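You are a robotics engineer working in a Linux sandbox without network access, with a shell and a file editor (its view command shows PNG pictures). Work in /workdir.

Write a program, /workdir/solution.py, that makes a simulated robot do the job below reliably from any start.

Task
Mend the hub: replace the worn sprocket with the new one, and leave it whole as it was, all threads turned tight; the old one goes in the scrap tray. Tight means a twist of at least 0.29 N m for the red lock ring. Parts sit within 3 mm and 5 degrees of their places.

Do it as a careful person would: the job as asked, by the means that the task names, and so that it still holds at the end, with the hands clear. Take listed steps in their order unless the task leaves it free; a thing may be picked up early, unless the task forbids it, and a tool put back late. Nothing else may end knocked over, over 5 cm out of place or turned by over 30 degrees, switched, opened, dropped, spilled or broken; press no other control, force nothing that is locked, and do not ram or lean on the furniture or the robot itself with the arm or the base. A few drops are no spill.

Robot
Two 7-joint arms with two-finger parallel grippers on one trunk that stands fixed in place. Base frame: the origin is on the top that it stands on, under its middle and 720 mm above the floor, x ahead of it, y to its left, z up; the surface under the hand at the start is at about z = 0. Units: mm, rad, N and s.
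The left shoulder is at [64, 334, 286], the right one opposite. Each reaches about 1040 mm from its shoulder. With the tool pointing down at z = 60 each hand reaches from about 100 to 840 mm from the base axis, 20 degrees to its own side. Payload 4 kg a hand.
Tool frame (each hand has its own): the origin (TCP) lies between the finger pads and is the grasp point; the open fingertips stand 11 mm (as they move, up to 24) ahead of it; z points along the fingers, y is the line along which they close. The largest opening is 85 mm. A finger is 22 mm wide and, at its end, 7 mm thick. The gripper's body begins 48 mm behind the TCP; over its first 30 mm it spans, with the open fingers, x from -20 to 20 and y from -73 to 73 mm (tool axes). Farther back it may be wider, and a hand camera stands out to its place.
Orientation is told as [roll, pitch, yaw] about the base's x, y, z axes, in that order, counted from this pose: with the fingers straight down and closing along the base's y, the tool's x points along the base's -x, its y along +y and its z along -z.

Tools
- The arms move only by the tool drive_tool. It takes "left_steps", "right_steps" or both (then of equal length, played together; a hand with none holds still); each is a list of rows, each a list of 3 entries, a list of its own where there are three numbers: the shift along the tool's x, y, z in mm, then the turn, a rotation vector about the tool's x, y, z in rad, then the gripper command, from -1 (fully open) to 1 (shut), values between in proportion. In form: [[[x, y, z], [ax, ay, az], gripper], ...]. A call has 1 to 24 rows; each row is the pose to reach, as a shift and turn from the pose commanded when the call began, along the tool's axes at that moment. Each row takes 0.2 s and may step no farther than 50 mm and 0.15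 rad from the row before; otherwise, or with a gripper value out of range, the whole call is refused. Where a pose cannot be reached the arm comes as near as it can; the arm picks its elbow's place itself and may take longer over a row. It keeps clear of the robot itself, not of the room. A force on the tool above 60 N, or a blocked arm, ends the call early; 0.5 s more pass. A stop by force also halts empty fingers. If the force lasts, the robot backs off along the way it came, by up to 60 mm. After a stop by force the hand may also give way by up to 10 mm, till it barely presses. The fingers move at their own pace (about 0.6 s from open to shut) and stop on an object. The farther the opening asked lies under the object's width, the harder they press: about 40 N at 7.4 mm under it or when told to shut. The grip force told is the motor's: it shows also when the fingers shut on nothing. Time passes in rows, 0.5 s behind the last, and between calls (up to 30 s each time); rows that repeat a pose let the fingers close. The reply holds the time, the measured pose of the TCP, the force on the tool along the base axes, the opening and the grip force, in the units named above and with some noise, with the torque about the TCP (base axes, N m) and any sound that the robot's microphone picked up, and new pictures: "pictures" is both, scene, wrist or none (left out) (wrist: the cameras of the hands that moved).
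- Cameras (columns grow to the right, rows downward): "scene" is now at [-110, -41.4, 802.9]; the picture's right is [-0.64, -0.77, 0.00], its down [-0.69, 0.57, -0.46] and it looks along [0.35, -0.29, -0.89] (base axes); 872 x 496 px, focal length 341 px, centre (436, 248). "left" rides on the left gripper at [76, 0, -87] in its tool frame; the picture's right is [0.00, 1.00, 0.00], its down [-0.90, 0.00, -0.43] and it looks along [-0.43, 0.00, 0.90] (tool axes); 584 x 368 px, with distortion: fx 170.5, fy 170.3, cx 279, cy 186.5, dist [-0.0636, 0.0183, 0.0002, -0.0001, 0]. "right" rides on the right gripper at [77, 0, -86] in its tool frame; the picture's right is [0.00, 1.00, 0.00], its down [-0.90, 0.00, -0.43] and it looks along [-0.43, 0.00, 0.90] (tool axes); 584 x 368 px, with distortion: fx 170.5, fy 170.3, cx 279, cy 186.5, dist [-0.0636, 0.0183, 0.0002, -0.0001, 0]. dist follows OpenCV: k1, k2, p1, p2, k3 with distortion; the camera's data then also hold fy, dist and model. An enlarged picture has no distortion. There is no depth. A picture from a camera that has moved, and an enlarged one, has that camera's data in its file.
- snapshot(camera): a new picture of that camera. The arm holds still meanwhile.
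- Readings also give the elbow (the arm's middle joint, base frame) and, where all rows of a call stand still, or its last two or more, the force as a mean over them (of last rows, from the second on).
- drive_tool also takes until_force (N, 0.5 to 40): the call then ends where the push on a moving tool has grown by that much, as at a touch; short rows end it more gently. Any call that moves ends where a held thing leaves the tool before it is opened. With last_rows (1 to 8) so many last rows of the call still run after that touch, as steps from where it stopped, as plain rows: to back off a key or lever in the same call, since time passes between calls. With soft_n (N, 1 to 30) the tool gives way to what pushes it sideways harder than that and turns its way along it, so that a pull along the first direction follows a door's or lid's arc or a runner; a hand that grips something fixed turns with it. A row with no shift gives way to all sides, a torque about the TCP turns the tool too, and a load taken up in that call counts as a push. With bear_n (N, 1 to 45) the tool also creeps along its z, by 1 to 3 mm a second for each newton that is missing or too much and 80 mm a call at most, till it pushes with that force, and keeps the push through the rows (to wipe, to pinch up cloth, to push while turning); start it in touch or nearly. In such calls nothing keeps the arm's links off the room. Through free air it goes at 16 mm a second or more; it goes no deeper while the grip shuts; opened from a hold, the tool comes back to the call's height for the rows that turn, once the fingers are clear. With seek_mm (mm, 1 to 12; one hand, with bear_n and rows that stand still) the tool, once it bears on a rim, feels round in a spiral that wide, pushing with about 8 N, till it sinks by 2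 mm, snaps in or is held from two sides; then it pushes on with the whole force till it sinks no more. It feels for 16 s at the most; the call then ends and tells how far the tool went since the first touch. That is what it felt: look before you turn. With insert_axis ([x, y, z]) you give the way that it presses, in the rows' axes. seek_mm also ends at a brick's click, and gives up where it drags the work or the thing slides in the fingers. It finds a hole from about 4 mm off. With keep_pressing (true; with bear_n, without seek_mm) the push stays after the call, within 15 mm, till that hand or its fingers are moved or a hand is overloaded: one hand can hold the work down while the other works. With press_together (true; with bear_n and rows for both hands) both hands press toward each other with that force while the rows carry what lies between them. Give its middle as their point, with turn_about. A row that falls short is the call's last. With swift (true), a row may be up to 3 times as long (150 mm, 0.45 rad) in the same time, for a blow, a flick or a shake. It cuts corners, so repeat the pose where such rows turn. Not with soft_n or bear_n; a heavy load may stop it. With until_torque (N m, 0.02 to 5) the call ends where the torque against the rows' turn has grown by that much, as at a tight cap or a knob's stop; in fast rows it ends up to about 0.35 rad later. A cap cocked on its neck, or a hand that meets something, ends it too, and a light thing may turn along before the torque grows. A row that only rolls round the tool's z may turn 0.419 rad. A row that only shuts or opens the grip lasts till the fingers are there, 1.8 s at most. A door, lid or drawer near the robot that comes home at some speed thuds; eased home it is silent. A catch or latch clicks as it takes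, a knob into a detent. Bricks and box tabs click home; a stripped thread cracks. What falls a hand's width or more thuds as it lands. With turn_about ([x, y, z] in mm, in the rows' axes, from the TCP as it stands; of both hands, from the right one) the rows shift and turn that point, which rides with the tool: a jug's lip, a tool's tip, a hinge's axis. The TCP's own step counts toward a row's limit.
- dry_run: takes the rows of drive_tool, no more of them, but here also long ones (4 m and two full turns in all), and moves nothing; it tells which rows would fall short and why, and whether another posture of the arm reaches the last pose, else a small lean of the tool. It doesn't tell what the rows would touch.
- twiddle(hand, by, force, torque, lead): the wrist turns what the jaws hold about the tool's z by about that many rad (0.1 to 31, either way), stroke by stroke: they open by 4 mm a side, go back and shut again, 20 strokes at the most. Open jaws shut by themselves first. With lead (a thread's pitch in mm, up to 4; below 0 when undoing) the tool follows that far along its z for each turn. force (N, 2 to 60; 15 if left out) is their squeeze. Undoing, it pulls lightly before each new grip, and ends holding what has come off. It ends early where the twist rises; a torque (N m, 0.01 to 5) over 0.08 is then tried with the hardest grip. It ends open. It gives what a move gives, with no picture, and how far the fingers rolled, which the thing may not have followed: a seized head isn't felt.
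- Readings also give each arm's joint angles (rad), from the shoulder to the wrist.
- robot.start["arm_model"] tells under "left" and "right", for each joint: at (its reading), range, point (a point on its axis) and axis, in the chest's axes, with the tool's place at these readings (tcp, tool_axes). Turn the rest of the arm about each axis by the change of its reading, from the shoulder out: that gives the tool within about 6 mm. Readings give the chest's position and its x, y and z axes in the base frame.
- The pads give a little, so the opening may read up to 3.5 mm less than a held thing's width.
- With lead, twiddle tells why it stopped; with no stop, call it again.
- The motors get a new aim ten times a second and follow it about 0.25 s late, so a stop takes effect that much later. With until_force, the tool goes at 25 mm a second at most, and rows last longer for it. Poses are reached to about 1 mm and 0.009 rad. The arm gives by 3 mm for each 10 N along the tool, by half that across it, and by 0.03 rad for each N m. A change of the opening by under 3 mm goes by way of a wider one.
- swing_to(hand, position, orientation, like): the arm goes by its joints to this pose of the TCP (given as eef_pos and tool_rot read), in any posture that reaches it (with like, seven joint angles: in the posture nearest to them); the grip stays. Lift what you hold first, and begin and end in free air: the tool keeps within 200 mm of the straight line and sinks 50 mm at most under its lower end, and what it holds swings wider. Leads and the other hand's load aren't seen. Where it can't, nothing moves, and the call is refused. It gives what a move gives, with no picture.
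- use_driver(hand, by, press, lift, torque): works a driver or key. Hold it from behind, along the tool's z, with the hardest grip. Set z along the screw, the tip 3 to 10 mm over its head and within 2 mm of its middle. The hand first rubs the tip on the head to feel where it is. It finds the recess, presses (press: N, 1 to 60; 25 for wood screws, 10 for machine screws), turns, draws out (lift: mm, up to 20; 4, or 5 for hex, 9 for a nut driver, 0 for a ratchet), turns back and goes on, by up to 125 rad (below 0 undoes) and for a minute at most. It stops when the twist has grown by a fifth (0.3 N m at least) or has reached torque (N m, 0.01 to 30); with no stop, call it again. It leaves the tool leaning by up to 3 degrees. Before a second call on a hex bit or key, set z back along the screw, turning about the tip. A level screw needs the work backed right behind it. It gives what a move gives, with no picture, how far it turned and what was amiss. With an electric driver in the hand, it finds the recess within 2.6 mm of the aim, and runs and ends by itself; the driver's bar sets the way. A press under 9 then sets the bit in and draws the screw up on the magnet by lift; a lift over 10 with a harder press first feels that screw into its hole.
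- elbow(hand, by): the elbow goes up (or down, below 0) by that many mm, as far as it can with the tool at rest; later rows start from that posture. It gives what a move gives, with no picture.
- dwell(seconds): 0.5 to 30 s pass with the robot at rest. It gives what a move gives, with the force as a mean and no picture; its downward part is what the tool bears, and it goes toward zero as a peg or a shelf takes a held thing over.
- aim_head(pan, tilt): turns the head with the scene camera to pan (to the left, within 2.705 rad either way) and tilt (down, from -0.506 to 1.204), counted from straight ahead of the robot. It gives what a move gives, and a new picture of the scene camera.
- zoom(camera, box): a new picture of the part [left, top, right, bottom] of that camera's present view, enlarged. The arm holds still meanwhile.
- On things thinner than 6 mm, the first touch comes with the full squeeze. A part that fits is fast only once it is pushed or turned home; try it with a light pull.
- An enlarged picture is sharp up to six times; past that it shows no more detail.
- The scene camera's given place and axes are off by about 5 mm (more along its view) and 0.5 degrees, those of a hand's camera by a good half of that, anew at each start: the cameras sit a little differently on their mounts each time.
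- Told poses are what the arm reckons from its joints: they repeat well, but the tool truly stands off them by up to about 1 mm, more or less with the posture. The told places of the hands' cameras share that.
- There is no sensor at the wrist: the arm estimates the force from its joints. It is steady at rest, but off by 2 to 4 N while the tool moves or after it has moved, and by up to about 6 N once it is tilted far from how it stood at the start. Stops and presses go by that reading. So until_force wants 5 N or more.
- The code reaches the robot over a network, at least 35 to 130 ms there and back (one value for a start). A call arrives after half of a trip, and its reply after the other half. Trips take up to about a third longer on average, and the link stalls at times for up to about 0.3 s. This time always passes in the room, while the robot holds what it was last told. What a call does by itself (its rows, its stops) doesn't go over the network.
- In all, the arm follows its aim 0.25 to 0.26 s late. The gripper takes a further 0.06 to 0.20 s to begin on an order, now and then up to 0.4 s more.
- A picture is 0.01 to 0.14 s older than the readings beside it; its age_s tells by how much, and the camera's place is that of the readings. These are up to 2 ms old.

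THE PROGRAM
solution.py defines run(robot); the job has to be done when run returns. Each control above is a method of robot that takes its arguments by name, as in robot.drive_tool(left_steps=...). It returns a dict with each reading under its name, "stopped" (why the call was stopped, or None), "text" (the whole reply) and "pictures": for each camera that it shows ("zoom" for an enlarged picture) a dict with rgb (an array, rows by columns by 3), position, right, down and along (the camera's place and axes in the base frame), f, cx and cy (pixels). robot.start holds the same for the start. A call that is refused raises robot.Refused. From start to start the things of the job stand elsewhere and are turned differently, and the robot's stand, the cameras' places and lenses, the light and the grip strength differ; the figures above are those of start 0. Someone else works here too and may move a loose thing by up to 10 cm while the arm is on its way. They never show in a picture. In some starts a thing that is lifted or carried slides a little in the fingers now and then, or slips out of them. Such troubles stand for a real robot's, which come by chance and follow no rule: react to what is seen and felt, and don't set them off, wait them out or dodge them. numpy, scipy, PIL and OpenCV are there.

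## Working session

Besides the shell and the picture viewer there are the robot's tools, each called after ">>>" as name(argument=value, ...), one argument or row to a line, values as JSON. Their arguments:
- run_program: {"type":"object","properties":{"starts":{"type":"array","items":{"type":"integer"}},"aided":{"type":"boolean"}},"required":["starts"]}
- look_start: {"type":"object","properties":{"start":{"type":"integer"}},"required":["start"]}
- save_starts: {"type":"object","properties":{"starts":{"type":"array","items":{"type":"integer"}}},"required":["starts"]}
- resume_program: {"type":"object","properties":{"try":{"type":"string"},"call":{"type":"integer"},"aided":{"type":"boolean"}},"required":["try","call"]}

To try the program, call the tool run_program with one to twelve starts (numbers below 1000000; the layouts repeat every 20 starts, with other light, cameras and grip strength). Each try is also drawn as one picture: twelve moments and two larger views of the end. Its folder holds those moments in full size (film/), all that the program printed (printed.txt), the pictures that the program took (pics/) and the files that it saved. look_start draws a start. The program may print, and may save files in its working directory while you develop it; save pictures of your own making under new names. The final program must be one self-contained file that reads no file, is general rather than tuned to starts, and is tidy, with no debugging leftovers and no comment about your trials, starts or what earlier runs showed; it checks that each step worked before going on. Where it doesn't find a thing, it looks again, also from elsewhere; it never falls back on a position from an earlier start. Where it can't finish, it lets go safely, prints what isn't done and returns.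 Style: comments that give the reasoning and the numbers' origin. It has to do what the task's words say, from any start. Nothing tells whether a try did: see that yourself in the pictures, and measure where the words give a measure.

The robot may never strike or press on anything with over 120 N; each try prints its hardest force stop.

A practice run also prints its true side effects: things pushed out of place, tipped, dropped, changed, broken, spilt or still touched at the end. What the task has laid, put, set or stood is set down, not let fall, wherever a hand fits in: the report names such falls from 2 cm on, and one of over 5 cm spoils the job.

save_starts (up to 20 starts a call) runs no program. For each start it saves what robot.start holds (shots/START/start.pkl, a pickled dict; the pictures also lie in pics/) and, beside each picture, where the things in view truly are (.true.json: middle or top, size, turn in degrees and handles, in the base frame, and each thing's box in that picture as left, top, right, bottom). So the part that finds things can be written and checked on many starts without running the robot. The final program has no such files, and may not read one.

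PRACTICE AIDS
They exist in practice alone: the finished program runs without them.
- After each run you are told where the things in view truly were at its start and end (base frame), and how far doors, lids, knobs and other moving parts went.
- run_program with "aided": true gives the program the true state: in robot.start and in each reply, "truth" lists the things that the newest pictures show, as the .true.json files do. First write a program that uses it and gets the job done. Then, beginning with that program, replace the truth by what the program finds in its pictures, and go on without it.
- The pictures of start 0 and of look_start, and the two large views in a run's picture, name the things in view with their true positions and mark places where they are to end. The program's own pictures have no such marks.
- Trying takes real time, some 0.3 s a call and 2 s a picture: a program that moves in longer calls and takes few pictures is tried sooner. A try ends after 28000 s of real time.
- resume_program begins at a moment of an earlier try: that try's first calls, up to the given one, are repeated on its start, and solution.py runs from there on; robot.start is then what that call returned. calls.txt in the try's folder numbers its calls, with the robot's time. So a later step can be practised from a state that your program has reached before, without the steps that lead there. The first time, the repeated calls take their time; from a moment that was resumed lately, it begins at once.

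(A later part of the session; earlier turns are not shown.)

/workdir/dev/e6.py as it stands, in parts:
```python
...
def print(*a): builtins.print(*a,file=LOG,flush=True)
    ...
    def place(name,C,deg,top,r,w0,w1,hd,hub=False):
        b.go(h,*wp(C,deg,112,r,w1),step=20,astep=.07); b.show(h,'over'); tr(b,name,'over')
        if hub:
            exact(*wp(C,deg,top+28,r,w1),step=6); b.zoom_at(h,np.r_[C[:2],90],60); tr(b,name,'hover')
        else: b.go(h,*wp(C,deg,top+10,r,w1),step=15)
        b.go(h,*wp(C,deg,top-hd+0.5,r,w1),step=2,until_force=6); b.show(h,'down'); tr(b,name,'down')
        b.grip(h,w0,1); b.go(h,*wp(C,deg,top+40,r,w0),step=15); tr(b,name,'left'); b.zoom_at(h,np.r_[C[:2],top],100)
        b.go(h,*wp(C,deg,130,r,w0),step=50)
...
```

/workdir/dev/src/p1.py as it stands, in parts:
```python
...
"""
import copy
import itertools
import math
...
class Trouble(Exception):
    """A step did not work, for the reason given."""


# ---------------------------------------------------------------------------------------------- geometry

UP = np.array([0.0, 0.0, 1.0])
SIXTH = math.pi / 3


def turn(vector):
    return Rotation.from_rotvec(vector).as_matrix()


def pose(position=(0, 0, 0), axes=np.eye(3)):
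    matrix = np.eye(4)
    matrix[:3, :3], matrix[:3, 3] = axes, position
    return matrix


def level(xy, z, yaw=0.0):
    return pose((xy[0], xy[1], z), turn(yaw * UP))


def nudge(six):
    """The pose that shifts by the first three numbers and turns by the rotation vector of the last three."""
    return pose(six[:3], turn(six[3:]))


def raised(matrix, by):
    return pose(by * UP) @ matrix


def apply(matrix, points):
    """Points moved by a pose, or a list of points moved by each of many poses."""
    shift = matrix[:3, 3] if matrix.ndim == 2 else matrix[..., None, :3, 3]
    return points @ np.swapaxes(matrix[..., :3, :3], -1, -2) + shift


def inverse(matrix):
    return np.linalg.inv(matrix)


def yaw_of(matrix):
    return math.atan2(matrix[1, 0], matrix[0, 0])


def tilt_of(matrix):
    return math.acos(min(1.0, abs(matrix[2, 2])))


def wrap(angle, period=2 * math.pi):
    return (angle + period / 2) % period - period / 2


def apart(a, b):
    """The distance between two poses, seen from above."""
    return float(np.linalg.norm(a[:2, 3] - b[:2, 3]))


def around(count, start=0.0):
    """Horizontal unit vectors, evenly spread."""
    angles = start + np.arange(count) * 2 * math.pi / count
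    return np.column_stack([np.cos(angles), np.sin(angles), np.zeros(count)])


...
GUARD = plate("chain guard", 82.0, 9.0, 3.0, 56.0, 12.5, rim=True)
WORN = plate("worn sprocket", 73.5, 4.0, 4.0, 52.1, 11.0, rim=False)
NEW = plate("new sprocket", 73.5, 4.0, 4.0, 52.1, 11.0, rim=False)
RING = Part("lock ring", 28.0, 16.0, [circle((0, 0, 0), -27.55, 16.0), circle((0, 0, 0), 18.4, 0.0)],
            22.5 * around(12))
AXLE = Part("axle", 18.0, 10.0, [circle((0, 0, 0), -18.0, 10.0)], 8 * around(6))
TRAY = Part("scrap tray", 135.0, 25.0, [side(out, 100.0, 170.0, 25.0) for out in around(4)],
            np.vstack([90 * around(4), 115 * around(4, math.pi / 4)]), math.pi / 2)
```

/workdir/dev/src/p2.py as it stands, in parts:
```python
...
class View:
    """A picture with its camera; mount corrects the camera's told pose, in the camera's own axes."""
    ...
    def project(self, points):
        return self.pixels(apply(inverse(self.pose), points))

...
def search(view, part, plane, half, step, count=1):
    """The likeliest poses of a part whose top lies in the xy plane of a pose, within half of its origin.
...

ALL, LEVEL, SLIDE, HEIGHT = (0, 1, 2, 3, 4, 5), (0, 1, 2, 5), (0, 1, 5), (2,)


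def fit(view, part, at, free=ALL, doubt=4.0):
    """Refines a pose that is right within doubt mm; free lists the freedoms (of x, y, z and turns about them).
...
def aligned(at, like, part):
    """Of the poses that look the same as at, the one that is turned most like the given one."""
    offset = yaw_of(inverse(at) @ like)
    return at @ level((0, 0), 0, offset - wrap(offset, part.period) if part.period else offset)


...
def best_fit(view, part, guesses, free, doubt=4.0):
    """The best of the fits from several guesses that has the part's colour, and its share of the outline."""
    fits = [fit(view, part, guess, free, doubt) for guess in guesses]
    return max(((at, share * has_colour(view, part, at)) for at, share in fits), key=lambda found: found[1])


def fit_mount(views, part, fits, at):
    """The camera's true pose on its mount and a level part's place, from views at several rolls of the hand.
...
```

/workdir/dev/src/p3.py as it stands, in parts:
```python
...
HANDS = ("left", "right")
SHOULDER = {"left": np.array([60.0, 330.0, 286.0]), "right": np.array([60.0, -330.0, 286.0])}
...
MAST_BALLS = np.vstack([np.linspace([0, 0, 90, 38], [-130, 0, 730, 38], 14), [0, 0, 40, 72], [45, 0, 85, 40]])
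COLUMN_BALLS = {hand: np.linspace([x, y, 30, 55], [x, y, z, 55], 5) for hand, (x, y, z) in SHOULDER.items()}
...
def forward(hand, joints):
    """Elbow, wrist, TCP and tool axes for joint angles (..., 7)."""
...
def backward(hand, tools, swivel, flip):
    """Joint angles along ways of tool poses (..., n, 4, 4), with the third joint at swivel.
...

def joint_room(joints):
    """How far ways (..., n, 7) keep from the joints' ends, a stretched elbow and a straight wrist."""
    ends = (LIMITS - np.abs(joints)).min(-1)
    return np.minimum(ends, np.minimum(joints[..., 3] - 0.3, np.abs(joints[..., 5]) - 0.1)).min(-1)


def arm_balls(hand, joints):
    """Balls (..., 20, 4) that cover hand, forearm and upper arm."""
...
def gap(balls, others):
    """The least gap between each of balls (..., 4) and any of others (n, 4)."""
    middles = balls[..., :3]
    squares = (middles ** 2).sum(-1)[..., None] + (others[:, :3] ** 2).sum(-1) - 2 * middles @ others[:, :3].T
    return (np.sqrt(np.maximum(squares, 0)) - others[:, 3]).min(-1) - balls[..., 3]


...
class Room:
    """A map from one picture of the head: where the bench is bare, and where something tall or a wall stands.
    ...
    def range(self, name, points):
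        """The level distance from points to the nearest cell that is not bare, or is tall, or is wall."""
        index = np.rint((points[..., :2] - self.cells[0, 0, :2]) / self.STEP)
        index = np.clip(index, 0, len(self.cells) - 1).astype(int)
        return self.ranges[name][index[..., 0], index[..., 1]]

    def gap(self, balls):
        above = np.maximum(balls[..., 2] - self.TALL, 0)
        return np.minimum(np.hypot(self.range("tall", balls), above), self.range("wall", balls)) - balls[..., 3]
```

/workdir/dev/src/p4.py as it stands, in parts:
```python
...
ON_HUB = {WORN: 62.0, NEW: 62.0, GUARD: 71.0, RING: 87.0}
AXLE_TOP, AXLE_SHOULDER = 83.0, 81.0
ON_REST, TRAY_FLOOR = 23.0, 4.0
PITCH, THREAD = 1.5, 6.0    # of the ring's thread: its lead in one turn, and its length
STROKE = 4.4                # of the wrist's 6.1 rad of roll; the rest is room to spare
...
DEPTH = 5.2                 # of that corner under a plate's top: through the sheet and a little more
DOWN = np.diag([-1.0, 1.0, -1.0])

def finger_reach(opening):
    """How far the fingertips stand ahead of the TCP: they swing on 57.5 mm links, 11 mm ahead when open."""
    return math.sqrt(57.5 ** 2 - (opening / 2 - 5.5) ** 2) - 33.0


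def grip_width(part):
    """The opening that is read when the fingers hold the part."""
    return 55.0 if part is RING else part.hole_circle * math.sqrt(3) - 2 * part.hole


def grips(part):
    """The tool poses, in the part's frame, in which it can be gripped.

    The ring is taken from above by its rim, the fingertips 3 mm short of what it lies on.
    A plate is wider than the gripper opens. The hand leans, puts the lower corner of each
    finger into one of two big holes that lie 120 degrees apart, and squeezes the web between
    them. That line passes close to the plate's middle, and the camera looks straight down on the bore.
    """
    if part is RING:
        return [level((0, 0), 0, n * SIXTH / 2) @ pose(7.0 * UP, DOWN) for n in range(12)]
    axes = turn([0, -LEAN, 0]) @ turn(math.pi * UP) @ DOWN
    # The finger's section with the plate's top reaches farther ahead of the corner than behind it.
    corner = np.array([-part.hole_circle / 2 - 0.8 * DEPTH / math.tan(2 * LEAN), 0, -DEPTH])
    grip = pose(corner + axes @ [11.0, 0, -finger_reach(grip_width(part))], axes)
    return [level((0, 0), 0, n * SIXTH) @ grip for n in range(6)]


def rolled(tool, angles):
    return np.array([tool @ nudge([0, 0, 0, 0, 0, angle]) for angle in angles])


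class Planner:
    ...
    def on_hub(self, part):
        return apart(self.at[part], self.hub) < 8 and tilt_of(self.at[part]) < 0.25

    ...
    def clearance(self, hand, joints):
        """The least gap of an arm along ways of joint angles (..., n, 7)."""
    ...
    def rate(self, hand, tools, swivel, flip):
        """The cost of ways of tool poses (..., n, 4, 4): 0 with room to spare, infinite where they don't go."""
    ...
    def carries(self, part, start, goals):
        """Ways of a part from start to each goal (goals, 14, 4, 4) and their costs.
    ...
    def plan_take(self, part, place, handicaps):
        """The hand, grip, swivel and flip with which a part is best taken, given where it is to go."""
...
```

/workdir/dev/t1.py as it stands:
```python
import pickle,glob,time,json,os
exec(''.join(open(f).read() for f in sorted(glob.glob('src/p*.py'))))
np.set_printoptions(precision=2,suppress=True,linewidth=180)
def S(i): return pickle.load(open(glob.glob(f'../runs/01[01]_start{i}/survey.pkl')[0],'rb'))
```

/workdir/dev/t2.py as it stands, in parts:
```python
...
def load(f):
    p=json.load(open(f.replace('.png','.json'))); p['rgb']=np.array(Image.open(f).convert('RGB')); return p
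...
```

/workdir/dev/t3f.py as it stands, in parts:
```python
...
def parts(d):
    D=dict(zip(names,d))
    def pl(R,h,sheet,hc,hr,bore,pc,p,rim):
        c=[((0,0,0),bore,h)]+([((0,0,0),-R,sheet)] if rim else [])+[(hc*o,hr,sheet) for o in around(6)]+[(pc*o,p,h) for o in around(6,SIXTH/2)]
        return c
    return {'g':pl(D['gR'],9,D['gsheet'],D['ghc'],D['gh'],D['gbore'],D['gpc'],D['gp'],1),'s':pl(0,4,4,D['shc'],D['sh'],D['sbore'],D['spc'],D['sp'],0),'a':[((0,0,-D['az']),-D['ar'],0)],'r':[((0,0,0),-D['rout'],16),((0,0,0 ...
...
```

```bash
cd /workdir/dev; cat > src/p5.py <<'EOF'


# ------------------------------------------------------------------------------------- moving and looking

class Body(Planner):
    """Moves the hands and finds the parts."""

    def __init__(self, robot):
        super().__init__()
        self.robot, self.state = robot, dict(robot.start)
        self.hand = None                            # the one hand that is away from its rest
        self.opening = dict.fromkeys(HANDS, 85.0)   # as last asked
        self.lenses = {camera: View(picture) for camera, picture in robot.start["pictures"].items()}
        self.riding = {hand: inverse(self.tool(hand)) @ self.lenses[hand].told for hand in HANDS}
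        self.mounts = {}                            # of the cameras that have been calibrated

    def call(self, control, **arguments):
        try:
            reply = getattr(self.robot, control)(**arguments)
        except self.robot.Refused as refusal:
            raise Trouble(f"{control} was refused: {refusal}") from None
        self.state.update(reply)
        trace(self, control, arguments, reply)  #DBG
        return reply

    def tool(self, hand=None):
        hand = hand or self.hand
        return pose(self.state[hand + "_eef_pos"],
                    Rotation.from_euler("xyz", self.state[hand + "_tool_rot"]).as_matrix() @ DOWN)

    def angles(self, hand=None):
        return np.array(self.state[(hand or self.hand) + "_joint angles"])

    def rows(self, moves, hand=None):
        """The argument of drive_tool for moves of six numbers each."""
        hand = hand or self.hand
        grip = 1 - 2 * self.opening[hand] / 85
        return {hand + "_steps": [[list(map(float, move[:3])), list(map(float, move[3:])), grip] for move in moves]}

    def play(self, moves, **options):
        """Plays up to 24 moves; tells whether they were ended by the force or the torque asked."""
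        stop = self.call("drive_tool", **self.rows(moves), **options)["stopped"]
        if stop and not (options and "asked" in stop):
            raise Trouble(stop)
        return bool(stop)

    def drive(self, *tools, step=30.0, **options):
        """Moves the tool in straight lines through poses, by step mm a row; tells whether it touched."""
        way = [self.tool()]
        for tool in tools:
            move = six(inverse(way[-1]) @ tool)
            # The turn keeps pace with the shift as for a point 350 mm from the TCP.
            count = math.ceil(max(np.linalg.norm(move[:3]), 350 * np.linalg.norm(move[3:]), 1e-3) / step)
            way += [way[-1] @ nudge(move * (n + 1) / count) for n in range(count)]
        for first in range(1, len(way), 24):
            piece = way[first:first + 24]
            if self.play([six(inverse(self.tool()) @ tool) for tool in piece], **options):
                return True
            if np.any(np.abs(six(inverse(self.tool()) @ piece[-1])) > [10, 10, 10, 0.05, 0.05, 0.05]):
                raise Trouble("the arm falls short of a pose")
        return False

    def settle(self, tool, step=15.0):
        """Goes to a pose and corrects what the arm missed it by."""
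        for _ in range(3):
            self.drive(tool, step=step)
            if np.linalg.norm(self.tool()[:3, 3] - tool[:3, 3]) < 0.45:
                break

    def roll(self, angle, step=0.4, pitch=0.0, **options):
        """Turns the tool about its z, following a thread of that pitch; tells whether the torque ended it."""
        count = math.ceil(abs(angle) / step)
        return self.play(np.outer(np.arange(1, count + 1) * angle / count, [0, 0, pitch / (2 * math.pi), 0, 0, 1]),
                         **options)

    def set_fingers(self, opening):
        """Opens or shuts the hand and gives the width that it reads then."""
        self.opening[self.hand] = opening
        self.play(np.zeros((2, 6)))
        return self.state[self.hand + "_gripper_width"]

    def retract(self):
        """Draws both hands up and back to their shoulders, out of the head's view and each other's way."""
        rows = {}
        for hand in HANDS:
            tool = self.tool(hand)
            out = (tool[:3, 3] - SHOULDER[hand]) * [1, 1, 0]
            rest = SHOULDER[hand] * [1, 1, 0] + 260 * out / np.linalg.norm(out) + 480 * UP
            rows.update(self.rows(np.linspace(0, np.r_[apply(inverse(tool), rest), 0, 0, 0], 21)[1:], hand))
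        self.call("drive_tool", **rows)
        self.joints = {hand: self.angles(hand) for hand in HANDS}

    def travel(self, goal):
        """Brings the empty hand to a posture: straight up, across by the joints, and straight down.

        The lowest way with room to spare is taken; the long way leads through the arm's rest.
        """
        hand, routes = self.hand, []
        for vias, height in itertools.product(([], [self.joints[hand]]), (160.0, 260.0, 360.0, 460.0)):
            up, down = (lifted(hand, joints, height) for joints in (self.angles(), goal))
            stations = [up[-1], *vias, down[-1]]
            across = np.vstack([np.linspace(a, b, 24) for a, b in zip(stations, stations[1:])])
            fingers = np.insert(forward(hand, across)[2], 3, 50.0, axis=-1)
            clear = min(self.clearance(hand, np.vstack([up, across, down])), self.room.gap(fingers).min(),
                        3 * (fingers[:, 2].min() - 120))
            if min(joint_room(up[-1:]), joint_room(down[-1:])) > 0 or height == 160:
                routes.append((min(clear, 50) - height / 200 - 5 * len(vias), up, stations, down))
        merit, up, stations, down = max(routes, key=lambda route: route[0])
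        log('travel', merit, forward(hand, stations[-1])[2], len(stations), goal)  #DBG
        if merit < 0:
            raise Trouble(f"the {hand} hand has no clear way")
        rise = forward(hand, up[-1])[2][2] - forward(hand, up[0])[2][2]
        if rise > 5:
            self.drive(raised(self.tool(), rise), step=40)
        for a, b in zip(stations, stations[1:]):
            # In swings of up to 1.5 rad the arm keeps to the way that was checked.
            for joints in np.linspace(a, b, math.ceil(np.abs(b - a)[:6].max() / 1.5 + 1e-6) + 1)[1:]:
                position, axes = forward(hand, joints)[2:]
                stop = self.call("swing_to", hand=hand, position=position.tolist(), like=joints.tolist(),
                                 orientation=Rotation.from_matrix(axes @ DOWN).as_euler("xyz").tolist())["stopped"]
                if stop:
                    raise Trouble(stop)
        self.drive(pose(*forward(hand, goal)[2:]), step=40)

    def use(self, hand):
        """Makes a hand, or none, the working one; the one that worked before goes to its rest."""
        if self.hand not in (None, hand):
            self.travel(self.joints[self.hand])
        self.hand = hand

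    def reach(self, hand, tool, swivel, flip):
        """Brings a hand over a pose, high enough to see the part and all around it."""
        self.use(hand)
        self.travel(backward(hand, raised(tool, max(160 - tool[2, 3], 40))[None], swivel, flip)[0])

    def snapshot(self, camera):
        picture = self.call("snapshot", camera=camera)["pictures"][camera]
        self.lenses[camera] = View(picture, self.mounts.get(camera, np.eye(4)))
        return self.lenses[camera]

    def zoom(self, camera, at, radius):
        """An enlarged picture of the disc of that radius about a pose."""
        lens, mount = copy.copy(self.lenses[camera]), self.mounts.get(camera, np.eye(4))
        if camera in HANDS:
            lens.pose = self.tool(camera) @ self.riding[camera] @ mount
        spots = lens.project(apply(at, radius * around(12)))
        half = np.clip((np.ptp(spots, axis=0) / lens.size).max(), 1 / 6, 1) * lens.size / 2
        middle = np.clip((spots.min(0) + spots.max(0)) / 2, half, lens.size - half)
        box = np.r_[middle - half, middle + half].tolist()
        return View(self.call("zoom", camera=camera, box=box)["pictures"]["zoom"], mount)

    def in_tray(self, at):
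        return TRAY in self.at and np.abs(apply(inverse(self.at[TRAY]), at[:3, 3])[:2]).max() < 90

    def tops(self, part, at):
        """The heights that a part's top can have where it lies flat."""
        if apart(at, self.hub) < 8:
            return [] if part is RING else [ON_HUB[part]]
        return [part.height + TRAY_FLOOR * self.in_tray(at)] + [ON_REST] * (part is NEW)

    def measure(self, camera, part, guess):
        """The pose of a part that lies within 25 mm of a guess, or None if it is not seen there."""
        view = self.zoom(camera, guess, part.radius + 20)
        # From the head a part's size tells too little about its height.
        free = ALL if camera in HANDS and part is not TRAY else SLIDE
        guesses = [guess, *search(view, part, guess, 25, 1.25 if camera in HANDS else 2.0)]
        found, share = best_fit(view, part, guesses, free)
        log('measure', camera, part.name, show(found), 'share %.2f' % share, truth(self, part, found))  #DBG
        if share < SEEN or found[2, 3] < part.height - 8:
            return None
        # A part that lies flat has a known height, and its place is found better with that.
        for top in self.tops(part, found) if free is ALL else []:
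            if abs(found[2, 3] - top) < 3.5 and tilt_of(found) < 0.07:
                found = fit(view, part, level(found[:2, 3], top, yaw_of(found)), SLIDE, 2.0)[0]
        return aligned(found, guess, part)

    def sight(self, camera, part, middle, half, tops):
        """Searches a square about a point for a part with its top at one of some heights; None if in vain."""
        view, step = self.snapshot(camera), 4.0 if part is TRAY else 2.5
        guesses = [search(view, part, level(middle, top), half, step, count=3) for top in tops]
        for guess in itertools.chain(*zip(*guesses)):
            found = self.measure(camera, part, guess)
            if found is not None:
                return found
        return None

    def locate(self, part):
        """Measures a part with the working hand's camera, also if it was moved by up to 130 mm; gives how far."""
        old = self.at[part]
        found = self.measure(self.hand, part, old)
        if found is None:
            found = self.sight(self.hand, part, old[:2, 3], 130, sorted({round(old[2, 3]), round(part.height)}))
        if found is None:
            raise Lost(part)
        self.at[part] = aligned(found, old, part)
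        return np.linalg.norm(apply(self.at[part], part.face) - apply(old, part.face), axis=1).max()

    def scan(self, part, tops):
        """Searches the whole bench for a part with the head, which turns further where that is in vain."""
        pan, tilt = self.robot.start["head pan, tilt"]
        for aside in (None, 0.0, 0.5, -0.5, 1.0, -1.0):
            if aside is not None:
                self.call("aim_head", pan=float(np.clip(pan + aside, -2.7, 2.7)), tilt=min(tilt, 1.2))
            found = self.sight("scene", part, (450, 0), 650, tops)
            if found is not None:
                self.at[part] = found
                return
        raise Trouble(f"the {part.name} is nowhere to be seen")

    def calibrate(self, hand, part):
        """Finds how a hand's camera sits on its mount, from three views of a plate that lies flat."""
        at = self.at[part]
        aims = [at @ pose(axes=axes) @ nudge([0, 0, -110, 0, 0, n * SIXTH / 2])
                for axes in [DOWN] + [grip[:3, :3] for grip in grips(part)] for n in range(12)]
        options = self.options(np.array([rolled(aim, np.linspace(0, 4, 9)) for aim in aims]), {hand: 0.0})
        if not options:
            raise Trouble(f"the {hand} hand cannot look at the {part.name}")
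        _, _, n, swivel, flip = min(options, key=lambda option: option[0] + 0.2 * (option[2] >= 12))
        self.reach(hand, raised(aims[n], -40), swivel, flip)
        self.locate(part)
        views = [self.zoom(hand, self.at[part], part.radius + 20)]
        for _ in range(2):
            self.roll(2.0)
            views.append(self.zoom(hand, self.at[part], part.radius + 20))
        fits = [best_fit(view, part, search(view, part, self.at[part], 20, 1.25), ALL) for view in views]
        flat = level(self.at[part][:2, 3], at[2, 3], yaw_of(self.at[part]))
        mount, flat = fit_mount(views, part, [found for found, _ in fits], flat)
        log('calibrate', hand, [round(share, 2) for _, share in fits], six(mount) * [1, 1, 1, 57, 57, 57], show(flat), truth(self, part, flat))  #DBG
        if min(share for _, share in fits) < SEEN or np.linalg.norm(mount[:3, 3]) > 12:
            self.failed.append((hand, aims[n]))
            raise Trouble(f"the {hand} camera's views of the {part.name} disagree")
        self.mounts[hand], self.at[part] = mount, flat
EOF
cat > src/p6.py <<'EOF'


# ----------------------------------------------------------------------------------------------- the job

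class Job(Body):
    """The steps of the repair."""

    def __init__(self, robot):
        super().__init__(robot)
        self.load = None    # the part in the working hand
        self.held = None    # its pose in the tool frame

    def survey(self):
        """Finds the parts and the free room with the head, and then the hub's exact place with a hand."""
        self.scan(GUARD, [ON_HUB[GUARD]])
        view, self.hub = self.lenses["scene"], self.at[GUARD]
        self.at.update({part: raised(self.hub, ON_HUB[part] - ON_HUB[GUARD]) for part in (WORN, RING)})
        self.scan(NEW, [ON_REST])
        self.scan(TRAY, [TRAY.height])
        things = [[*self.at[part][:2, 3], z, radius]
                  for part, z, radius in ((GUARD, 40, 100), (NEW, 15, 80), (TRAY, 12, 130))]
        self.room = Room(view, self.hub, np.vstack([things, MAST_BALLS, *COLUMN_BALLS.values(),
                                                    *(arm_balls(hand, self.joints[hand]) for hand in HANDS)]))
        self.calibrate(self.plan_strokes(-1)[0], GUARD)
        # What the head was off by at the hub, it was off by everywhere.
        shift, self.hub = self.at[GUARD][:3, 3] - self.hub[:3, 3], self.at[GUARD]
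        self.room.cells += shift
        self.at.update({part: pose(shift) @ self.at[part] for part in (NEW, TRAY)})
        self.at.update({part: raised(self.hub, ON_HUB[part] - ON_HUB[GUARD]) for part in (WORN, RING)})

    def handicaps(self):
        """A change of hands costs time, and more so while the other's camera is not calibrated."""
        return {hand: 0.3 * (hand != self.hand) + 0.4 * (hand not in self.mounts) for hand in HANDS}

    def prepare(self, hand, part):
        """Calibrates a hand's camera before its first use, on the guard if the hand gets there."""
        if hand not in self.mounts:
            try:
                self.calibrate(hand, GUARD)
            except Trouble:
                self.calibrate(hand, GUARD if part is RING else part)

    # ---- taking and putting

    def grasp(self, part, tool, opening):
        """Lowers the open fingers from just above a pose to it, and shuts them on the part."""
        corners = apply(tool, np.array([[x, 0, finger_reach(grip_width(part))] for x in (-11, 11)]))
        tool = raised(tool, max(-corners[:, 2].min(), 0))       # a thin part lies flat on the bench
        self.settle(raised(tool, 14 if part is RING else 7))
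        if self.drive(tool, step=3.5, until_force=TOUCH) and self.tool()[2, 3] > tool[2, 3] + 2:
            raise Trouble(f"the fingers came down on top of the {part.name}")
        self.squeeze(part, opening)

    def squeeze(self, part, opening):
        width = self.set_fingers(opening)
        log('width', part.name, width)  #DBG
        if abs(width - grip_width(part)) > 4:
            raise Trouble(f"the fingers missed the {part.name}")

    def take(self, part, place):
        """Grips a part so that it can be brought to its place."""
        if part is RING and self.on_hub(RING):
            self.unscrew()
        else:
            hand, grip, swivel, flip = self.plan_take(part, place, self.handicaps())
            log('take', part.name, hand, show(self.at[part] @ grip), swivel, flip)  #DBG
            self.prepare(hand, part)
            self.reach(hand, self.at[part] @ grip, swivel, flip)
            self.set_fingers(free_width(part))
            # Someone may move the part while the arm is on its way, so look once more from close by.
            for height in (30, 0):
                if self.locate(part) > 30:
                    raise Trouble(f"the {part.name} has been moved")
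                if height:
                    self.drive(raised(self.at[part] @ grip, height))
            self.grasp(part, self.at[part] @ grip, 0.0)
        self.load, self.held = part, inverse(self.tool()) @ self.at[part]

    def carry(self, *poses, **options):
        """Moves the load through poses; tells whether it touched something."""
        try:
            return self.drive(*(at @ inverse(self.held) for at in poses), **options)
        finally:
            self.at[self.load] = self.tool() @ self.held

    def holding(self):
        return self.state[self.hand + "_gripper_width"] > grip_width(self.load) - 6

    def check_load(self):
        """Measures how the load sits in the fingers, as it may have slid."""
        part, expected = self.load, self.tool() @ self.held
        view = self.zoom(self.hand, expected, part.radius + 10)
        found, share = best_fit(view, part, [expected], ALL)
        if share < 0.5:
            # It turns about the line between the fingers, and slides across that line.
            tipped = [self.tool() @ nudge([0, 0, 12, 0, angle, 0]) @ pose(-12 * UP) @ self.held
                      for angle in np.linspace(-0.45, 0.45, 7)]
            found, share = best_fit(view, part, [found] + [search(view, part, at, 15, 1.25)[0] for at in tipped], ALL)
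        log('load', part.name, show(found), 'share %.2f' % share, 'slid', six(inverse(expected) @ aligned(found, expected, part)) * [1, 1, 1, 57, 57, 57], truth(self, part, found))  #DBG
        if not self.holding() or share < SEEN:
            raise Trouble(f"the {part.name} is not seen in the fingers")
        self.at[part] = aligned(found, expected, part)
        self.held = inverse(self.tool()) @ self.at[part]

    def choose_way(self, place):
        """The poses of the load on its best way to a place, of those that the arm says it can follow."""
        goals, goal_costs = self.goals(self.load, place)
        ways, way_costs = self.carries(self.load, self.at[self.load], goals)
        tools, joints = ways @ inverse(self.held), self.angles()
        costs = self.rate(self.hand, tools, joints[2], math.copysign(1, joints[5])) + goal_costs + way_costs
        for n in np.argsort(costs)[:8]:
            if costs[n] < np.inf:
                rows = self.rows([six(inverse(self.tool()) @ tool) for tool in tools[n, 1:]])
                if self.hand + " hand would fall short" not in self.call("dry_run", **rows):
                    log('way', place, show(ways[n, -1]), costs[n])  #DBG
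                    return ways[n]
        raise Trouble(f"the {self.load.name} cannot be brought to the {place} in this grip")

    def aim_at_hub(self, goal):
        """Corrects a goal on the hub by a look from where the load was seen, so that the camera's errors cancel."""
        mark, at = (GUARD, self.hub) if self.load is RING else (AXLE, level(self.hub[:2, 3], AXLE_SHOULDER))
        found, share = fit(self.zoom(self.hand, at, mark.radius + 12), mark, at, SLIDE)
        log('aim', mark.name, found[:2, 3] - self.hub[:2, 3], 'share %.2f' % share)  #DBG
        return level(found[:2, 3], goal[2, 3], yaw_of(goal)) if share > SEEN and apart(found, at) < 4 else goal

    def put(self, place):
        """Carries the load to a place and lowers it till it touches; lets go only where it then sits right."""
        part = self.load
        # The pins leave a plate 2.6 degrees of play either way, so later tries turn it by about that.
        for twist in (0.0, 0.0, 0.03, -0.03, 0.0):
            way = self.choose_way(place)
            if self.carry(way[1], step=5, until_force=25):
                raise Trouble(f"the {part.name} does not come free")
            self.check_load()
            self.carry(*way[2:-1], step=22)
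            self.check_load()
            goal = way[-1] @ level((0, 0), 0, twist)
            if place == "hub":
                goal = self.aim_at_hub(goal)
            elif place == "tray":
                if self.locate(TRAY) > 15:
                    continue
                goal = level(self.at[TRAY][:2, 3], goal[2, 3], yaw_of(goal))
            clear = AXLE_TOP + 4 if place == "hub" else TRAY.height + 5
            self.settle(level(goal[:2, 3], clear + part.height, yaw_of(goal)) @ inverse(self.held))
            # The arm gives by 3 mm for 10 N, so the aim lies that much deeper than the seat.
            self.carry(raised(goal, -3.0), step=2.5, until_force=TOUCH)
            log('down', show(self.at[part]), 'over goal %.1f' % (self.at[part][2, 3] - goal[2, 3]))  #DBG
            if self.at[part][2, 3] < goal[2, 3] + 3.0:
                self.at[part] = goal
                return self.release()
            if place == "bench":
                self.bumps.append([*goal[:2, 3], part.radius, TRAY.height])
        raise Trouble(f"the {part.name} does not go down at the {place}")

    def release(self):
        part, self.load = self.load, None
        self.set_fingers(free_width(part))
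        self.drive(raised(self.tool(), 15), step=5)
        self.drive(raised(self.tool(), 45))

    def lies_at(self, part, place):
        at = self.at[part]
        if place == "hub":
            low, high = ON_HUB[part] - 4, ON_HUB[part] + (THREAD + 3 if part is RING else 1)
            return self.on_hub(part) and low < at[2, 3] < high and tilt_of(at) < 0.07
        if place == "tray":
            return self.in_tray(at) and at[2, 3] < part.height + TRAY_FLOOR + 4 and tilt_of(at) < 0.07
        return apart(at, self.hub) > part.radius + 90

    def move(self, part, place):
        """Brings a part to the "hub", the "tray" or the "bench", and sees that it lies there."""
        if not self.lies_at(part, place):
            self.take(part, place)
            self.put(place)
            self.locate(part)
            if not self.lies_at(part, place):
                raise Trouble(f"the {part.name} does not lie right at the {place}")

    # ---- the thread

    def plan_strokes(self, sense):
        """The hand, first tool pose, swivel and flip for strokes on the ring; sense is 1 to tighten, -1 to undo."""
        ring = level(self.hub[:2, 3], self.at[RING][2, 3], yaw_of(self.hub))
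        ways = np.array([rolled(ring @ grip, np.linspace(0, sense * STROKE, 9)) for grip in grips(RING)])
        options = self.options(ways, self.handicaps())
        if not options:
            raise Trouble("no hand can turn the lock ring")
        _, hand, n, swivel, flip = options[0]
        return hand, ways[n, 0], swivel, flip

    def strokes(self, sense, count):
        """Before each of so many strokes, sets the open fingers around the ring with the wrist wound back."""
        hand, first, swivel, flip = self.plan_strokes(sense)
        self.prepare(hand, RING)
        self.reach(hand, first, swivel, flip)
        self.set_fingers(free_width(RING))
        self.drive(raised(first, 40))
        # The guard is bigger than the ring and so tells the axle's place better, as this hand reckons it.
        self.locate(GUARD)
        if not self.lies_at(GUARD, "hub"):
            raise Trouble("the chain guard does not sit on the hub")
        first[:2, 3], wound = self.at[GUARD][:2, 3], self.angles()[6]
        for n in range(count):
            first[2, 3] = self.at[RING][2, 3] + RING_HOLD
            if n == 0:
                self.settle(raised(first, 16))
                if self.drive(first, step=4, until_force=TOUCH):
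                    raise Trouble("the fingers came down on top of the lock ring")
            else:
                self.set_fingers(free_width(RING))
                self.roll(-self.rolled_since(first, sense))
            self.settle(first)
            yield n

    def rolled_since(self, first, sense):
        """The tool's roll from a pose, which lies between a little under 0 and a stroke in that sense."""
        return sense * (wrap(sense * yaw_of(inverse(first) @ self.tool()) - STROKE / 2) + STROKE / 2)

    def follow(self, angle):
        """Books a turn of the ring, which goes down as it is tightened."""
        top = np.clip(self.at[RING][2, 3] - angle * PITCH / (2 * math.pi), ON_HUB[RING], ON_HUB[RING] + THREAD)
        self.at[RING] = level(self.hub[:2, 3], top)

    def unscrew(self):
        """Undoes the ring till a light pull lifts it, and ends holding it."""
        for _ in self.strokes(-1, 12):
            self.squeeze(RING, 0.0)
            self.roll(-STROKE, pitch=PITCH)
            self.follow(-STROKE)
            if self.at[RING][2, 3] > ON_HUB[RING] + THREAD - 0.5:
                low = self.tool()
                if not self.drive(raised(low, 7), step=2, until_force=TOUCH + 2):
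                    self.at[RING] = raised(self.at[RING], self.tool()[2, 3] - low[2, 3])
                    return
                self.drive(low)
        raise Trouble("the lock ring does not come off")

    def twist(self, count):
        """The mean of several readings of the torque against tightening; each is off by about 0.1 N m."""
        return np.mean([self.call("dwell", seconds=0.5)[self.hand + "_wrist_torque"][2] for _ in range(count)])

    def prove(self):
        """Turns the ring on in small steps up to the aimed twist, and gives the twist that it then bore.

        The reading has an offset of up to 0.4 N m, so the twist is what it falls by when the fingers open.
        """
        self.set_fingers(free_width(RING))
        slack = self.twist(4)
        self.squeeze(RING, 0.0)
        for _ in range(14):
            self.roll(0.02)
            now = self.twist(2)  #DBG
            log('prove', now - slack)  #DBG
            if self.twist(3) - slack > AIMED_TWIST:
                break
        borne = self.twist(6)
        self.set_fingers(free_width(RING))
        return borne - self.twist(6)

    def tighten(self):
        """Screws the ring home, fast while it is far from its seat and then slowly, and proves the twist."""
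        for _ in self.strokes(1, 12):
            far = self.at[RING][2, 3] > ON_HUB[RING] + 2.5
            # A light grip slips before it could harm the thread; near the seat, slow rows let the stop come in time.
            self.squeeze(RING, 51.0 if far else 48.0)
            for _ in range(1 if far else 3):
                start, angle = self.tool(), STROKE if far else (STROKE - 0.3) / 3
                stopped = self.roll(angle, 0.3 if far else 0.06, PITCH, until_torque=0.5 if far else 0.35)
                self.follow(self.rolled_since(start, 1))
                if stopped:
                    break
            if stopped and not far:
                twist = self.prove()
                log('twist', twist)  #DBG
                if twist > PROVEN_TWIST:
                    self.drive(raised(self.tool(), 40))
                    self.locate(RING)
                    if self.at[RING][2, 3] > ON_HUB[RING] + 2.5:
                        self.take(RING, "bench")
                        self.put("bench")
                        raise Trouble("the lock ring went tight above its seat")
                    return
        raise Trouble("the lock ring does not go tight")

    def fit_ring(self):
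        self.move(RING, "hub")
        self.tighten()

    # ---- when something goes wrong

    def let_go(self):
        """Frees the hand without a fall: what it holds is set down on the bench, or at worst right below."""
        if self.hand is None:
            return
        self.failed.append((self.hand, self.tool()))
        if self.load and self.holding():
            with contextlib.suppress(Trouble):
                self.put("bench")
        if self.load and self.holding():
            with contextlib.suppress(Trouble):
                self.carry(raised(self.at[self.load], -self.at[self.load][2, 3]), step=4, until_force=TOUCH)
        # Fingers that may stand in a plate's holes must not open wider than these.
        self.load = None
        self.set_fingers(max(self.opening[self.hand], free_width(WORN)))
        self.drive(raised(self.tool(), max(160 - self.tool()[2, 3], 20)), step=10, until_force=25)

    def find_again(self, part):
        """Looks for a part from where the hand is, and else with the head, the hand out of the way."""
        with contextlib.suppress(Trouble):
            if self.hand in self.mounts:
                return self.locate(part)
        self.use(None)
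        self.scan(part, [part.height] + [ON_REST] * (part is NEW) + [ON_HUB[part]] * (part in ON_HUB))

    def insist(self, step, part, *arguments):
        """Does a step; after a mishap it frees the hand, finds the part anew and tries again."""
        for tries_left in reversed(range(7)):
            try:
                return step(*arguments)
            except Trouble as trouble:
                log('TROUBLE', trouble)  #DBG
                print('trouble at %.0f s:' % self.state['time'], trouble)  #DBG
                self.let_go()
                if not tries_left:
                    raise
                lost = trouble.part if isinstance(trouble, Lost) else None
                for thing in dict.fromkeys([lost, part]):
                    if thing and self.room:
                        self.find_again(thing)


def run(robot):
    job = Job(robot)
    steps = [("find the parts", job.survey, None)]
    steps += [(f"bring the {part.name} to the {place}", job.move, part, part, place) for part, place in
              ((RING, "bench"), (GUARD, "bench"), (WORN, "tray"), (NEW, "hub"), (GUARD, "hub"))]
    steps += [("screw the lock ring on tight", job.fit_ring, RING)]
    try:
        job.retract()
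        while steps:
            log('STEP', steps[0][0])  #DBG
            job.insist(*steps[0][1:])
            steps.pop(0)
        print("The hub is mended.")
    except Trouble as trouble:
        print(f"Stopped: {trouble}. Not done: {'; '.join(step[0] for step in steps)}.")
    with contextlib.suppress(Trouble):
        job.use(None)
    print('time %.0f' % job.state['time'])  #DBG
EOF
cat > dbg.py <<'EOF'


LOG = open('log.txt', 'w')
np.set_printoptions(precision=2, suppress=True, linewidth=200)
def log(*a): print(*a, file=LOG, flush=True)
def show(at): return '%s yaw %.1f tilt %s' % (at[:3, 3].round(1), math.degrees(yaw_of(at)), np.degrees(at[:2, 2]).round(1))
def trace(self, control, arguments, reply):
    self.count = getattr(self, 'count', 0) + 1
    h, s = self.hand or 'left', self.state
    if control in ('drive_tool', 'swing_to'):
        log('   #%d %.1f' % (self.count, s['time']), control[:5], len(arguments.get(h + '_steps', [])), h[0], s[h + '_eef_pos'], s[h + '_tool_rot'], 'F', s[h + '_force'],
            'Tz', s[h + '_wrist_torque'][2], 'w', s[h + '_gripper_width'], s[h + '_gripper_force'], np.round(s[h + '_joint angles'], 2) if control == 'swing_to' or len(arguments.get(h + '_steps', [])) > 8 else '',
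            (reply.get('stopped') or '')[:90], [x for x in reply['text'].split('\n') if 'sound' in x or 'micro' in x or 'hear' in x] or '')
    elif control == 'dry_run' and 'short' in reply['text']: log('   #%d dry' % self.count, reply['text'][:200])
    elif control in ('zoom', 'snapshot', 'aim_head'): log('   #%d' % self.count, control, arguments.get('camera'))
def truth(self, part, found):
    for t in self.state.get('truth') or []:
        if part.name in t['name'] and 'centre' in t:
            return 'ERR %s yaw %.1f true tilt %s' % ((apply(found, np.array([0, 0, -part.height / 2])) - t['centre']).round(1), math.degrees(wrap(yaw_of(found) - math.radians(t['yaw']), part.period)) if part.period else 0, t['tilt'])
    return ''
EOF
cat > build.sh <<'EOF'
#!/bin/bash
cd /workdir/dev
if [ "$1" = final ]; then cat src/p[1-9].py | grep -v '#DBG' > ../solution.py; else cat src/p[1-9].py dbg.py "$@" > ../solution.py; fi
python3 -m py_compile ../solution.py && wc ../solution.py; rm -rf ../__pycache__
EOF
chmod +x build.sh
python3 - <<'EOF'
def sub(f,a,b):
    s=open(f).read(); assert s.count(a)==1,(f,a,s.count(a)); open(f,'w').write(s.replace(a,b))
sub('src/p1.py','import copy\n','import contextlib\nimport copy\n')
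sub('src/p1.py','''    """A step did not work, for the reason given."""
''','''    """A step did not work, for the reason given."""


class Lost(Trouble):
    """A part is not where it was last seen."""

    def __init__(self, part):
        super().__init__(f"the {part.name} is not in sight")
        self.part = part
''')
sub('src/p1.py','''def nudge(six):
    """The pose that shifts by the first three numbers and turns by the rotation vector of the last three."""
    return pose(six[:3], turn(six[3:]))
''','''def nudge(move):
    """The pose that shifts by the first three numbers and turns by the rotation vector of the last three."""
    return pose(move[:3], turn(move[3:]))


def six(matrix):
    """The six numbers of which nudge makes this pose."""
    return np.r_[matrix[:3, 3], Rotation.from_matrix(matrix[:3, :3]).as_rotvec()]
''')
sub('src/p2.py','''ALL, LEVEL, SLIDE, HEIGHT = (0, 1, 2, 3, 4, 5), (0, 1, 2, 5), (0, 1, 5), (2,)
''','''ALL, SLIDE = (0, 1, 2, 3, 4, 5), (0, 1, 5)
SEEN = 0.33     # of a part's outline; fingers hide some of a true one, and chance gives a false one about 0.2
''')
sub('src/p3.py','''def joint_room(''','''def lifted(hand, joints, height):
    """The postures in which the TCP rises straight up to a height, if it stands lower."""
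    tool = pose(*forward(hand, joints)[2:])
    if tool[2, 3] >= height:
        return joints[None]
    tools = np.array([raised(tool, by) for by in np.linspace(0, height - tool[2, 3], 6)])
    return backward(hand, tools, joints[2], math.copysign(1, joints[5]))


def joint_room(''')
sub('src/p4.py','''DOWN = np.diag(''','''RING_HOLD = 7.0             # of the TCP over the ring's top: the fingertips stay 3 mm short of what it lies on
TOUCH = 8.0                 # N; the force reading is off by up to 4 N on the move
AIMED_TWIST, PROVEN_TWIST = 0.6, 0.45   # N m; 0.29 is asked, and a mean of readings is off by about 0.06
DOWN = np.diag(''')
sub('src/p4.py','pose(7.0 * UP, DOWN)','pose(RING_HOLD * UP, DOWN)')
sub('src/p4.py','''    The ring is taken from above by its rim, the fingertips 3 mm short of what it lies on.
''','''    The ring is taken from above by its rim.
''')
sub('src/p4.py','''def grips(part):''','''def free_width(part):
    """The opening at which the fingers pass the part by 5 mm a side, and still stand free in a plate's holes."""
    return grip_width(part) + 11.0


def grips(part):''')
sub('src/p6.py',", wound = self.at[GUARD][:2, 3], self.angles()[6]"," = self.at[GUARD][:2, 3]")
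sub('src/p6.py',"""            now = self.twist(2)  #DBG
            log('prove', now - slack)  #DBG
""","")
EOF
./build.sh; python3 -c "
import pickle
s=pickle.load(open('../runs/010_start20/survey.pkl','rb')); print(s['start'].keys()); print(s['start']['head pan, tilt']); print(s['survey']['text'][:1500])"; sed -i "s/sorted(glob.glob('src\/p\*.py'))))/sorted(glob.glob('src\/p*.py')))+open('dbg.py').read().replace('log.txt','\/dev\/stdout'))/" t1.py; head -3 t1.py
```

```text
 1256  8474 65667 ../solution.py
dict_keys(['stopped', 'text', 'time', 'left_eef_pos', 'left_tool_rot', 'left_force', 'left_wrist_torque', 'left_gripper_width', 'left_gripper_force', 'left_joint angles', 'left_elbow', 'right_eef_pos', 'right_tool_rot', 'right_force', 'right_wrist_torque', 'right_gripper_width', 'right_gripper_force', 'right_joint angles', 'right_elbow', 'chest position', 'chest axes', 'head pan, tilt', 'truth', 'arm_model'])
[-0.134, 0.997]
taken
import pickle,glob,time,json,os
exec(''.join(open(f).read() for f in sorted(glob.glob('src/p*.py')))+open('dbg.py').read().replace('log.txt','/dev/stdout'))
np.set_printoptions(precision=2,suppress=True,linewidth=180)
```

```bash
cd /workdir/dev; python3 - <<'EOF'
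def sub(f,a,b):
    s=open(f).read(); assert s.count(a)==1,(f,a,s.count(a)); open(f,'w').write(s.replace(a,b))
sub('src/p5.py','nudge([0, 0, -110, 0, 0, n * SIXTH / 2])','nudge([0, 0, -130, 0, 0, n * SIXTH / 2])')
sub('src/p5.py','''        self.reach(hand, raised(aims[n], -40), swivel, flip)
''','''        self.use(hand)
        self.travel(backward(hand, aims[n][None], swivel, flip)[0])
''')
EOF
./build.sh
```

```text
 1257  8474 65697 ../solution.py
```

>>> run_program(
  starts=[21,32,25,16],
  aided=true,
)

```text
start 21: the program ran to its end; ended at 1936 s after 1635 calls; force stops 0; side effects: none; picture: runs/012_start21/film.png
truly, at the start (base frame, mm): new sprocket middle [789.0, 250.0, 21.0], turned -158.0 degrees; black chain guard middle [600.0, 140.0, 67.0], turned 180.0 degrees; red lock ring middle [600.0, 140.0, 79.0], turned 180.0 degrees; worn sprocket middle [600.0, 140.0, 60.0], turned 180.0 degrees; scrap tray top [370.0, 110.0, 4.0], turned 180.0 degrees; leaflet middle [564.0, -268.0, 133.0], turned -169.0 degrees; scrap tray middle [370.0, 110.0, 13.0], turned 180.0 degrees
truly, at the end (base frame, mm): new sprocket middle [600.0, 140.0, 60.0], turned 179.0 degrees; black chain guard middle [600.0, 140.0, 66.0], turned 179.0 degrees; red lock ring middle [600.0, 140.0, 79.0], turned -139.0 degrees; worn sprocket middle [367.0, 107.0, 6.0], turned 180.0 degrees; scrap tray top [370.0, 110.0, 4.0], turned 180.0 degrees
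trouble at 1017 s: the lock ring does not go tight
trouble at 1825 s: the lock ring does not go tight
The hub is mended.
time 1936

start 32: the program ran to its end; ended at 251 s after 136 calls; force stops 0; side effects: none; picture: runs/012_start32/film.png
truly, at the start (base frame, mm): new sprocket middle [162.0, 81.0, 21.0], turned -104.0 degrees; black chain guard middle [210.0, -150.0, 67.0], turned -90.0 degrees; red lock ring middle [210.0, -150.0, 79.0], turned -90.0 degrees; worn sprocket middle [210.0, -150.0, 60.0], turned -90.0 degrees; scrap tray top [240.0, -380.0, 4.0], turned -90.0 degrees; leaflet middle [532.0, -246.0, 133.0], turned -97.0 degrees; scrap tray middle [240.0, -380.0, 13.0], turned -90.0 degrees
truly, at the end (base frame, mm): new sprocket middle [162.0, 81.0, 21.0], turned -104.0 degrees; black chain guard middle [210.0, -150.0, 67.0], turned -90.0 degrees; red lock ring middle [210.0, -150.0, 85.0], turned 66.0 degrees; worn sprocket middle [210.0, -150.0, 60.0], turned -90.0 degrees; scrap tray top [240.0, -380.0, 4.0], turned -90.0 degrees; scrap tray middle [240.0, -380.0, 13.0], turned -90.0 degrees; sprocket rest middle [162.0, 81.0, 10.0], turned -104.0 degrees; leaflet middle [532.0, -246.0, 133.0], turned -97.0 degrees
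trouble at 121 s: the lock ring cannot be brought to the bench in this grip
trouble at 127 s: the left hand has no clear way
trouble at 161 s: the lock ring cannot be brought to the bench in this grip
trouble at 167 s: the left hand has no clear way
trouble at 170 s: the left hand has no clear way
trouble at 204 s: the lock ring cannot be brought to the bench in this grip
trouble at 245 s: the lock ring cannot be brought to the bench in this grip
Stopped: the lock ring cannot be brought to the bench in this grip. Not done: bring the lock ring to the bench; bring the chain guard to the bench; bring the worn sprocket to the tray; bring the new sprocket to the hub; bring the chain guard to the hub; screw the lock ring on tight.
time 251

start 25: the program ran to its end; ended at 227 s after 191 calls; force stops 0; side effects: none; picture: runs/012_start25/film.png
truly, at the start (base frame, mm): new sprocket middle [374.0, 547.0, 21.0], turned -156.0 degrees; black chain guard middle [290.0, 347.0, 67.0], turned -135.0 degrees; red lock ring middle [290.0, 347.0, 79.0], turned -135.0 degrees; worn sprocket middle [290.0, 347.0, 60.0], turned -135.0 degrees; scrap tray top [148.0, 163.0, 4.0], turned -135.0 degrees; sprocket rest middle [374.0, 547.0, 10.0], turned -156.0 degrees; leaflet middle [539.0, 255.0, 133.0], turned -134.0 degrees; scrap tray middle [148.0, 163.0, 13.0], turned -135.0 degrees
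truly, at the end (base frame, mm): new sprocket middle [374.0, 547.0, 21.0], turned -156.0 degrees; black chain guard middle [148.0, -161.0, 5.0], turned 60.0 degrees; red lock ring middle [568.0, 599.0, 8.0], turned -64.0 degrees; worn sprocket middle [290.0, 346.0, 60.0], turned -135.0 degrees; scrap tray top [148.0, 163.0, 4.0], turned -135.0 degrees
trouble at 17 s: the chain guard is nowhere to be seen
trouble at 152 s: the right hand has no clear way
trouble at 200 s: the right hand has no clear way
trouble at 220 s: no hand can bring the worn sprocket to the tray
trouble at 220 s: no hand can bring the worn sprocket to the tray
trouble at 220 s: no hand can bring the worn sprocket to the tray
trouble at 220 s: no hand can bring the worn sprocket to the tray
trouble at 220 s: no hand can bring the worn sprocket to the tray
trouble at 220 s: no hand can bring the worn sprocket to the tray
Stopped: no hand can bring the worn sprocket to the tray. Not done: bring the worn sprocket to the tray; bring the new sprocket to the hub; bring the chain guard to the hub; screw the lock ring on tight.
time 220

start 16: the program ran to its end; ended at 292 s after 178 calls; force stops 0; side effects: none; picture: runs/012_start16/film.png
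truly, at the start (base frame, mm): new sprocket middle [802.0, -28.0, 21.0], turned 164.0 degrees; black chain guard middle [600.0, 90.0, 67.0], turned 180.0 degrees; red lock ring middle [600.0, 90.0, 79.0], turned 180.0 degrees; worn sprocket middle [600.0, 90.0, 60.0], turned 180.0 degrees; scrap tray top [370.0, 60.0, 4.0], turned 180.0 degrees; scrap tray middle [370.0, 60.0, 13.0], turned 180.0 degrees; leaflet middle [704.0, -285.0, 133.0], turned 173.0 degrees
truly, at the end (base frame, mm): new sprocket middle [802.0, -28.0, 21.0], turned 164.0 degrees; black chain guard middle [946.0, 231.0, 5.0], turned -159.0 degrees; red lock ring middle [527.0, 285.0, 8.0], turned -110.0 degrees; worn sprocket middle [600.0, 90.0, 60.0], turned 180.0 degrees; scrap tray top [370.0, 60.0, 4.0], turned 180.0 degrees
trouble at 189 s: stopped in row 8 (left hand): the held thing left the tool; the commanded pose is now the measured one
trouble at 224 s: the worn sprocket has been moved
trouble at 243 s: the fingers missed the worn sprocket
trouble at 269 s: the fingers missed the worn sprocket
trouble at 277 s: no hand can bring the worn sprocket to the tray
trouble at 280 s: no hand can bring the worn sprocket to the tray
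trouble at 283 s: no hand can bring the worn sprocket to the tray
Stopped: no hand can bring the worn sprocket to the tray. Not done: bring the worn sprocket to the tray; bring the new sprocket to the hub; bring the chain guard to the hub; screw the lock ring on tight.
time 292
```

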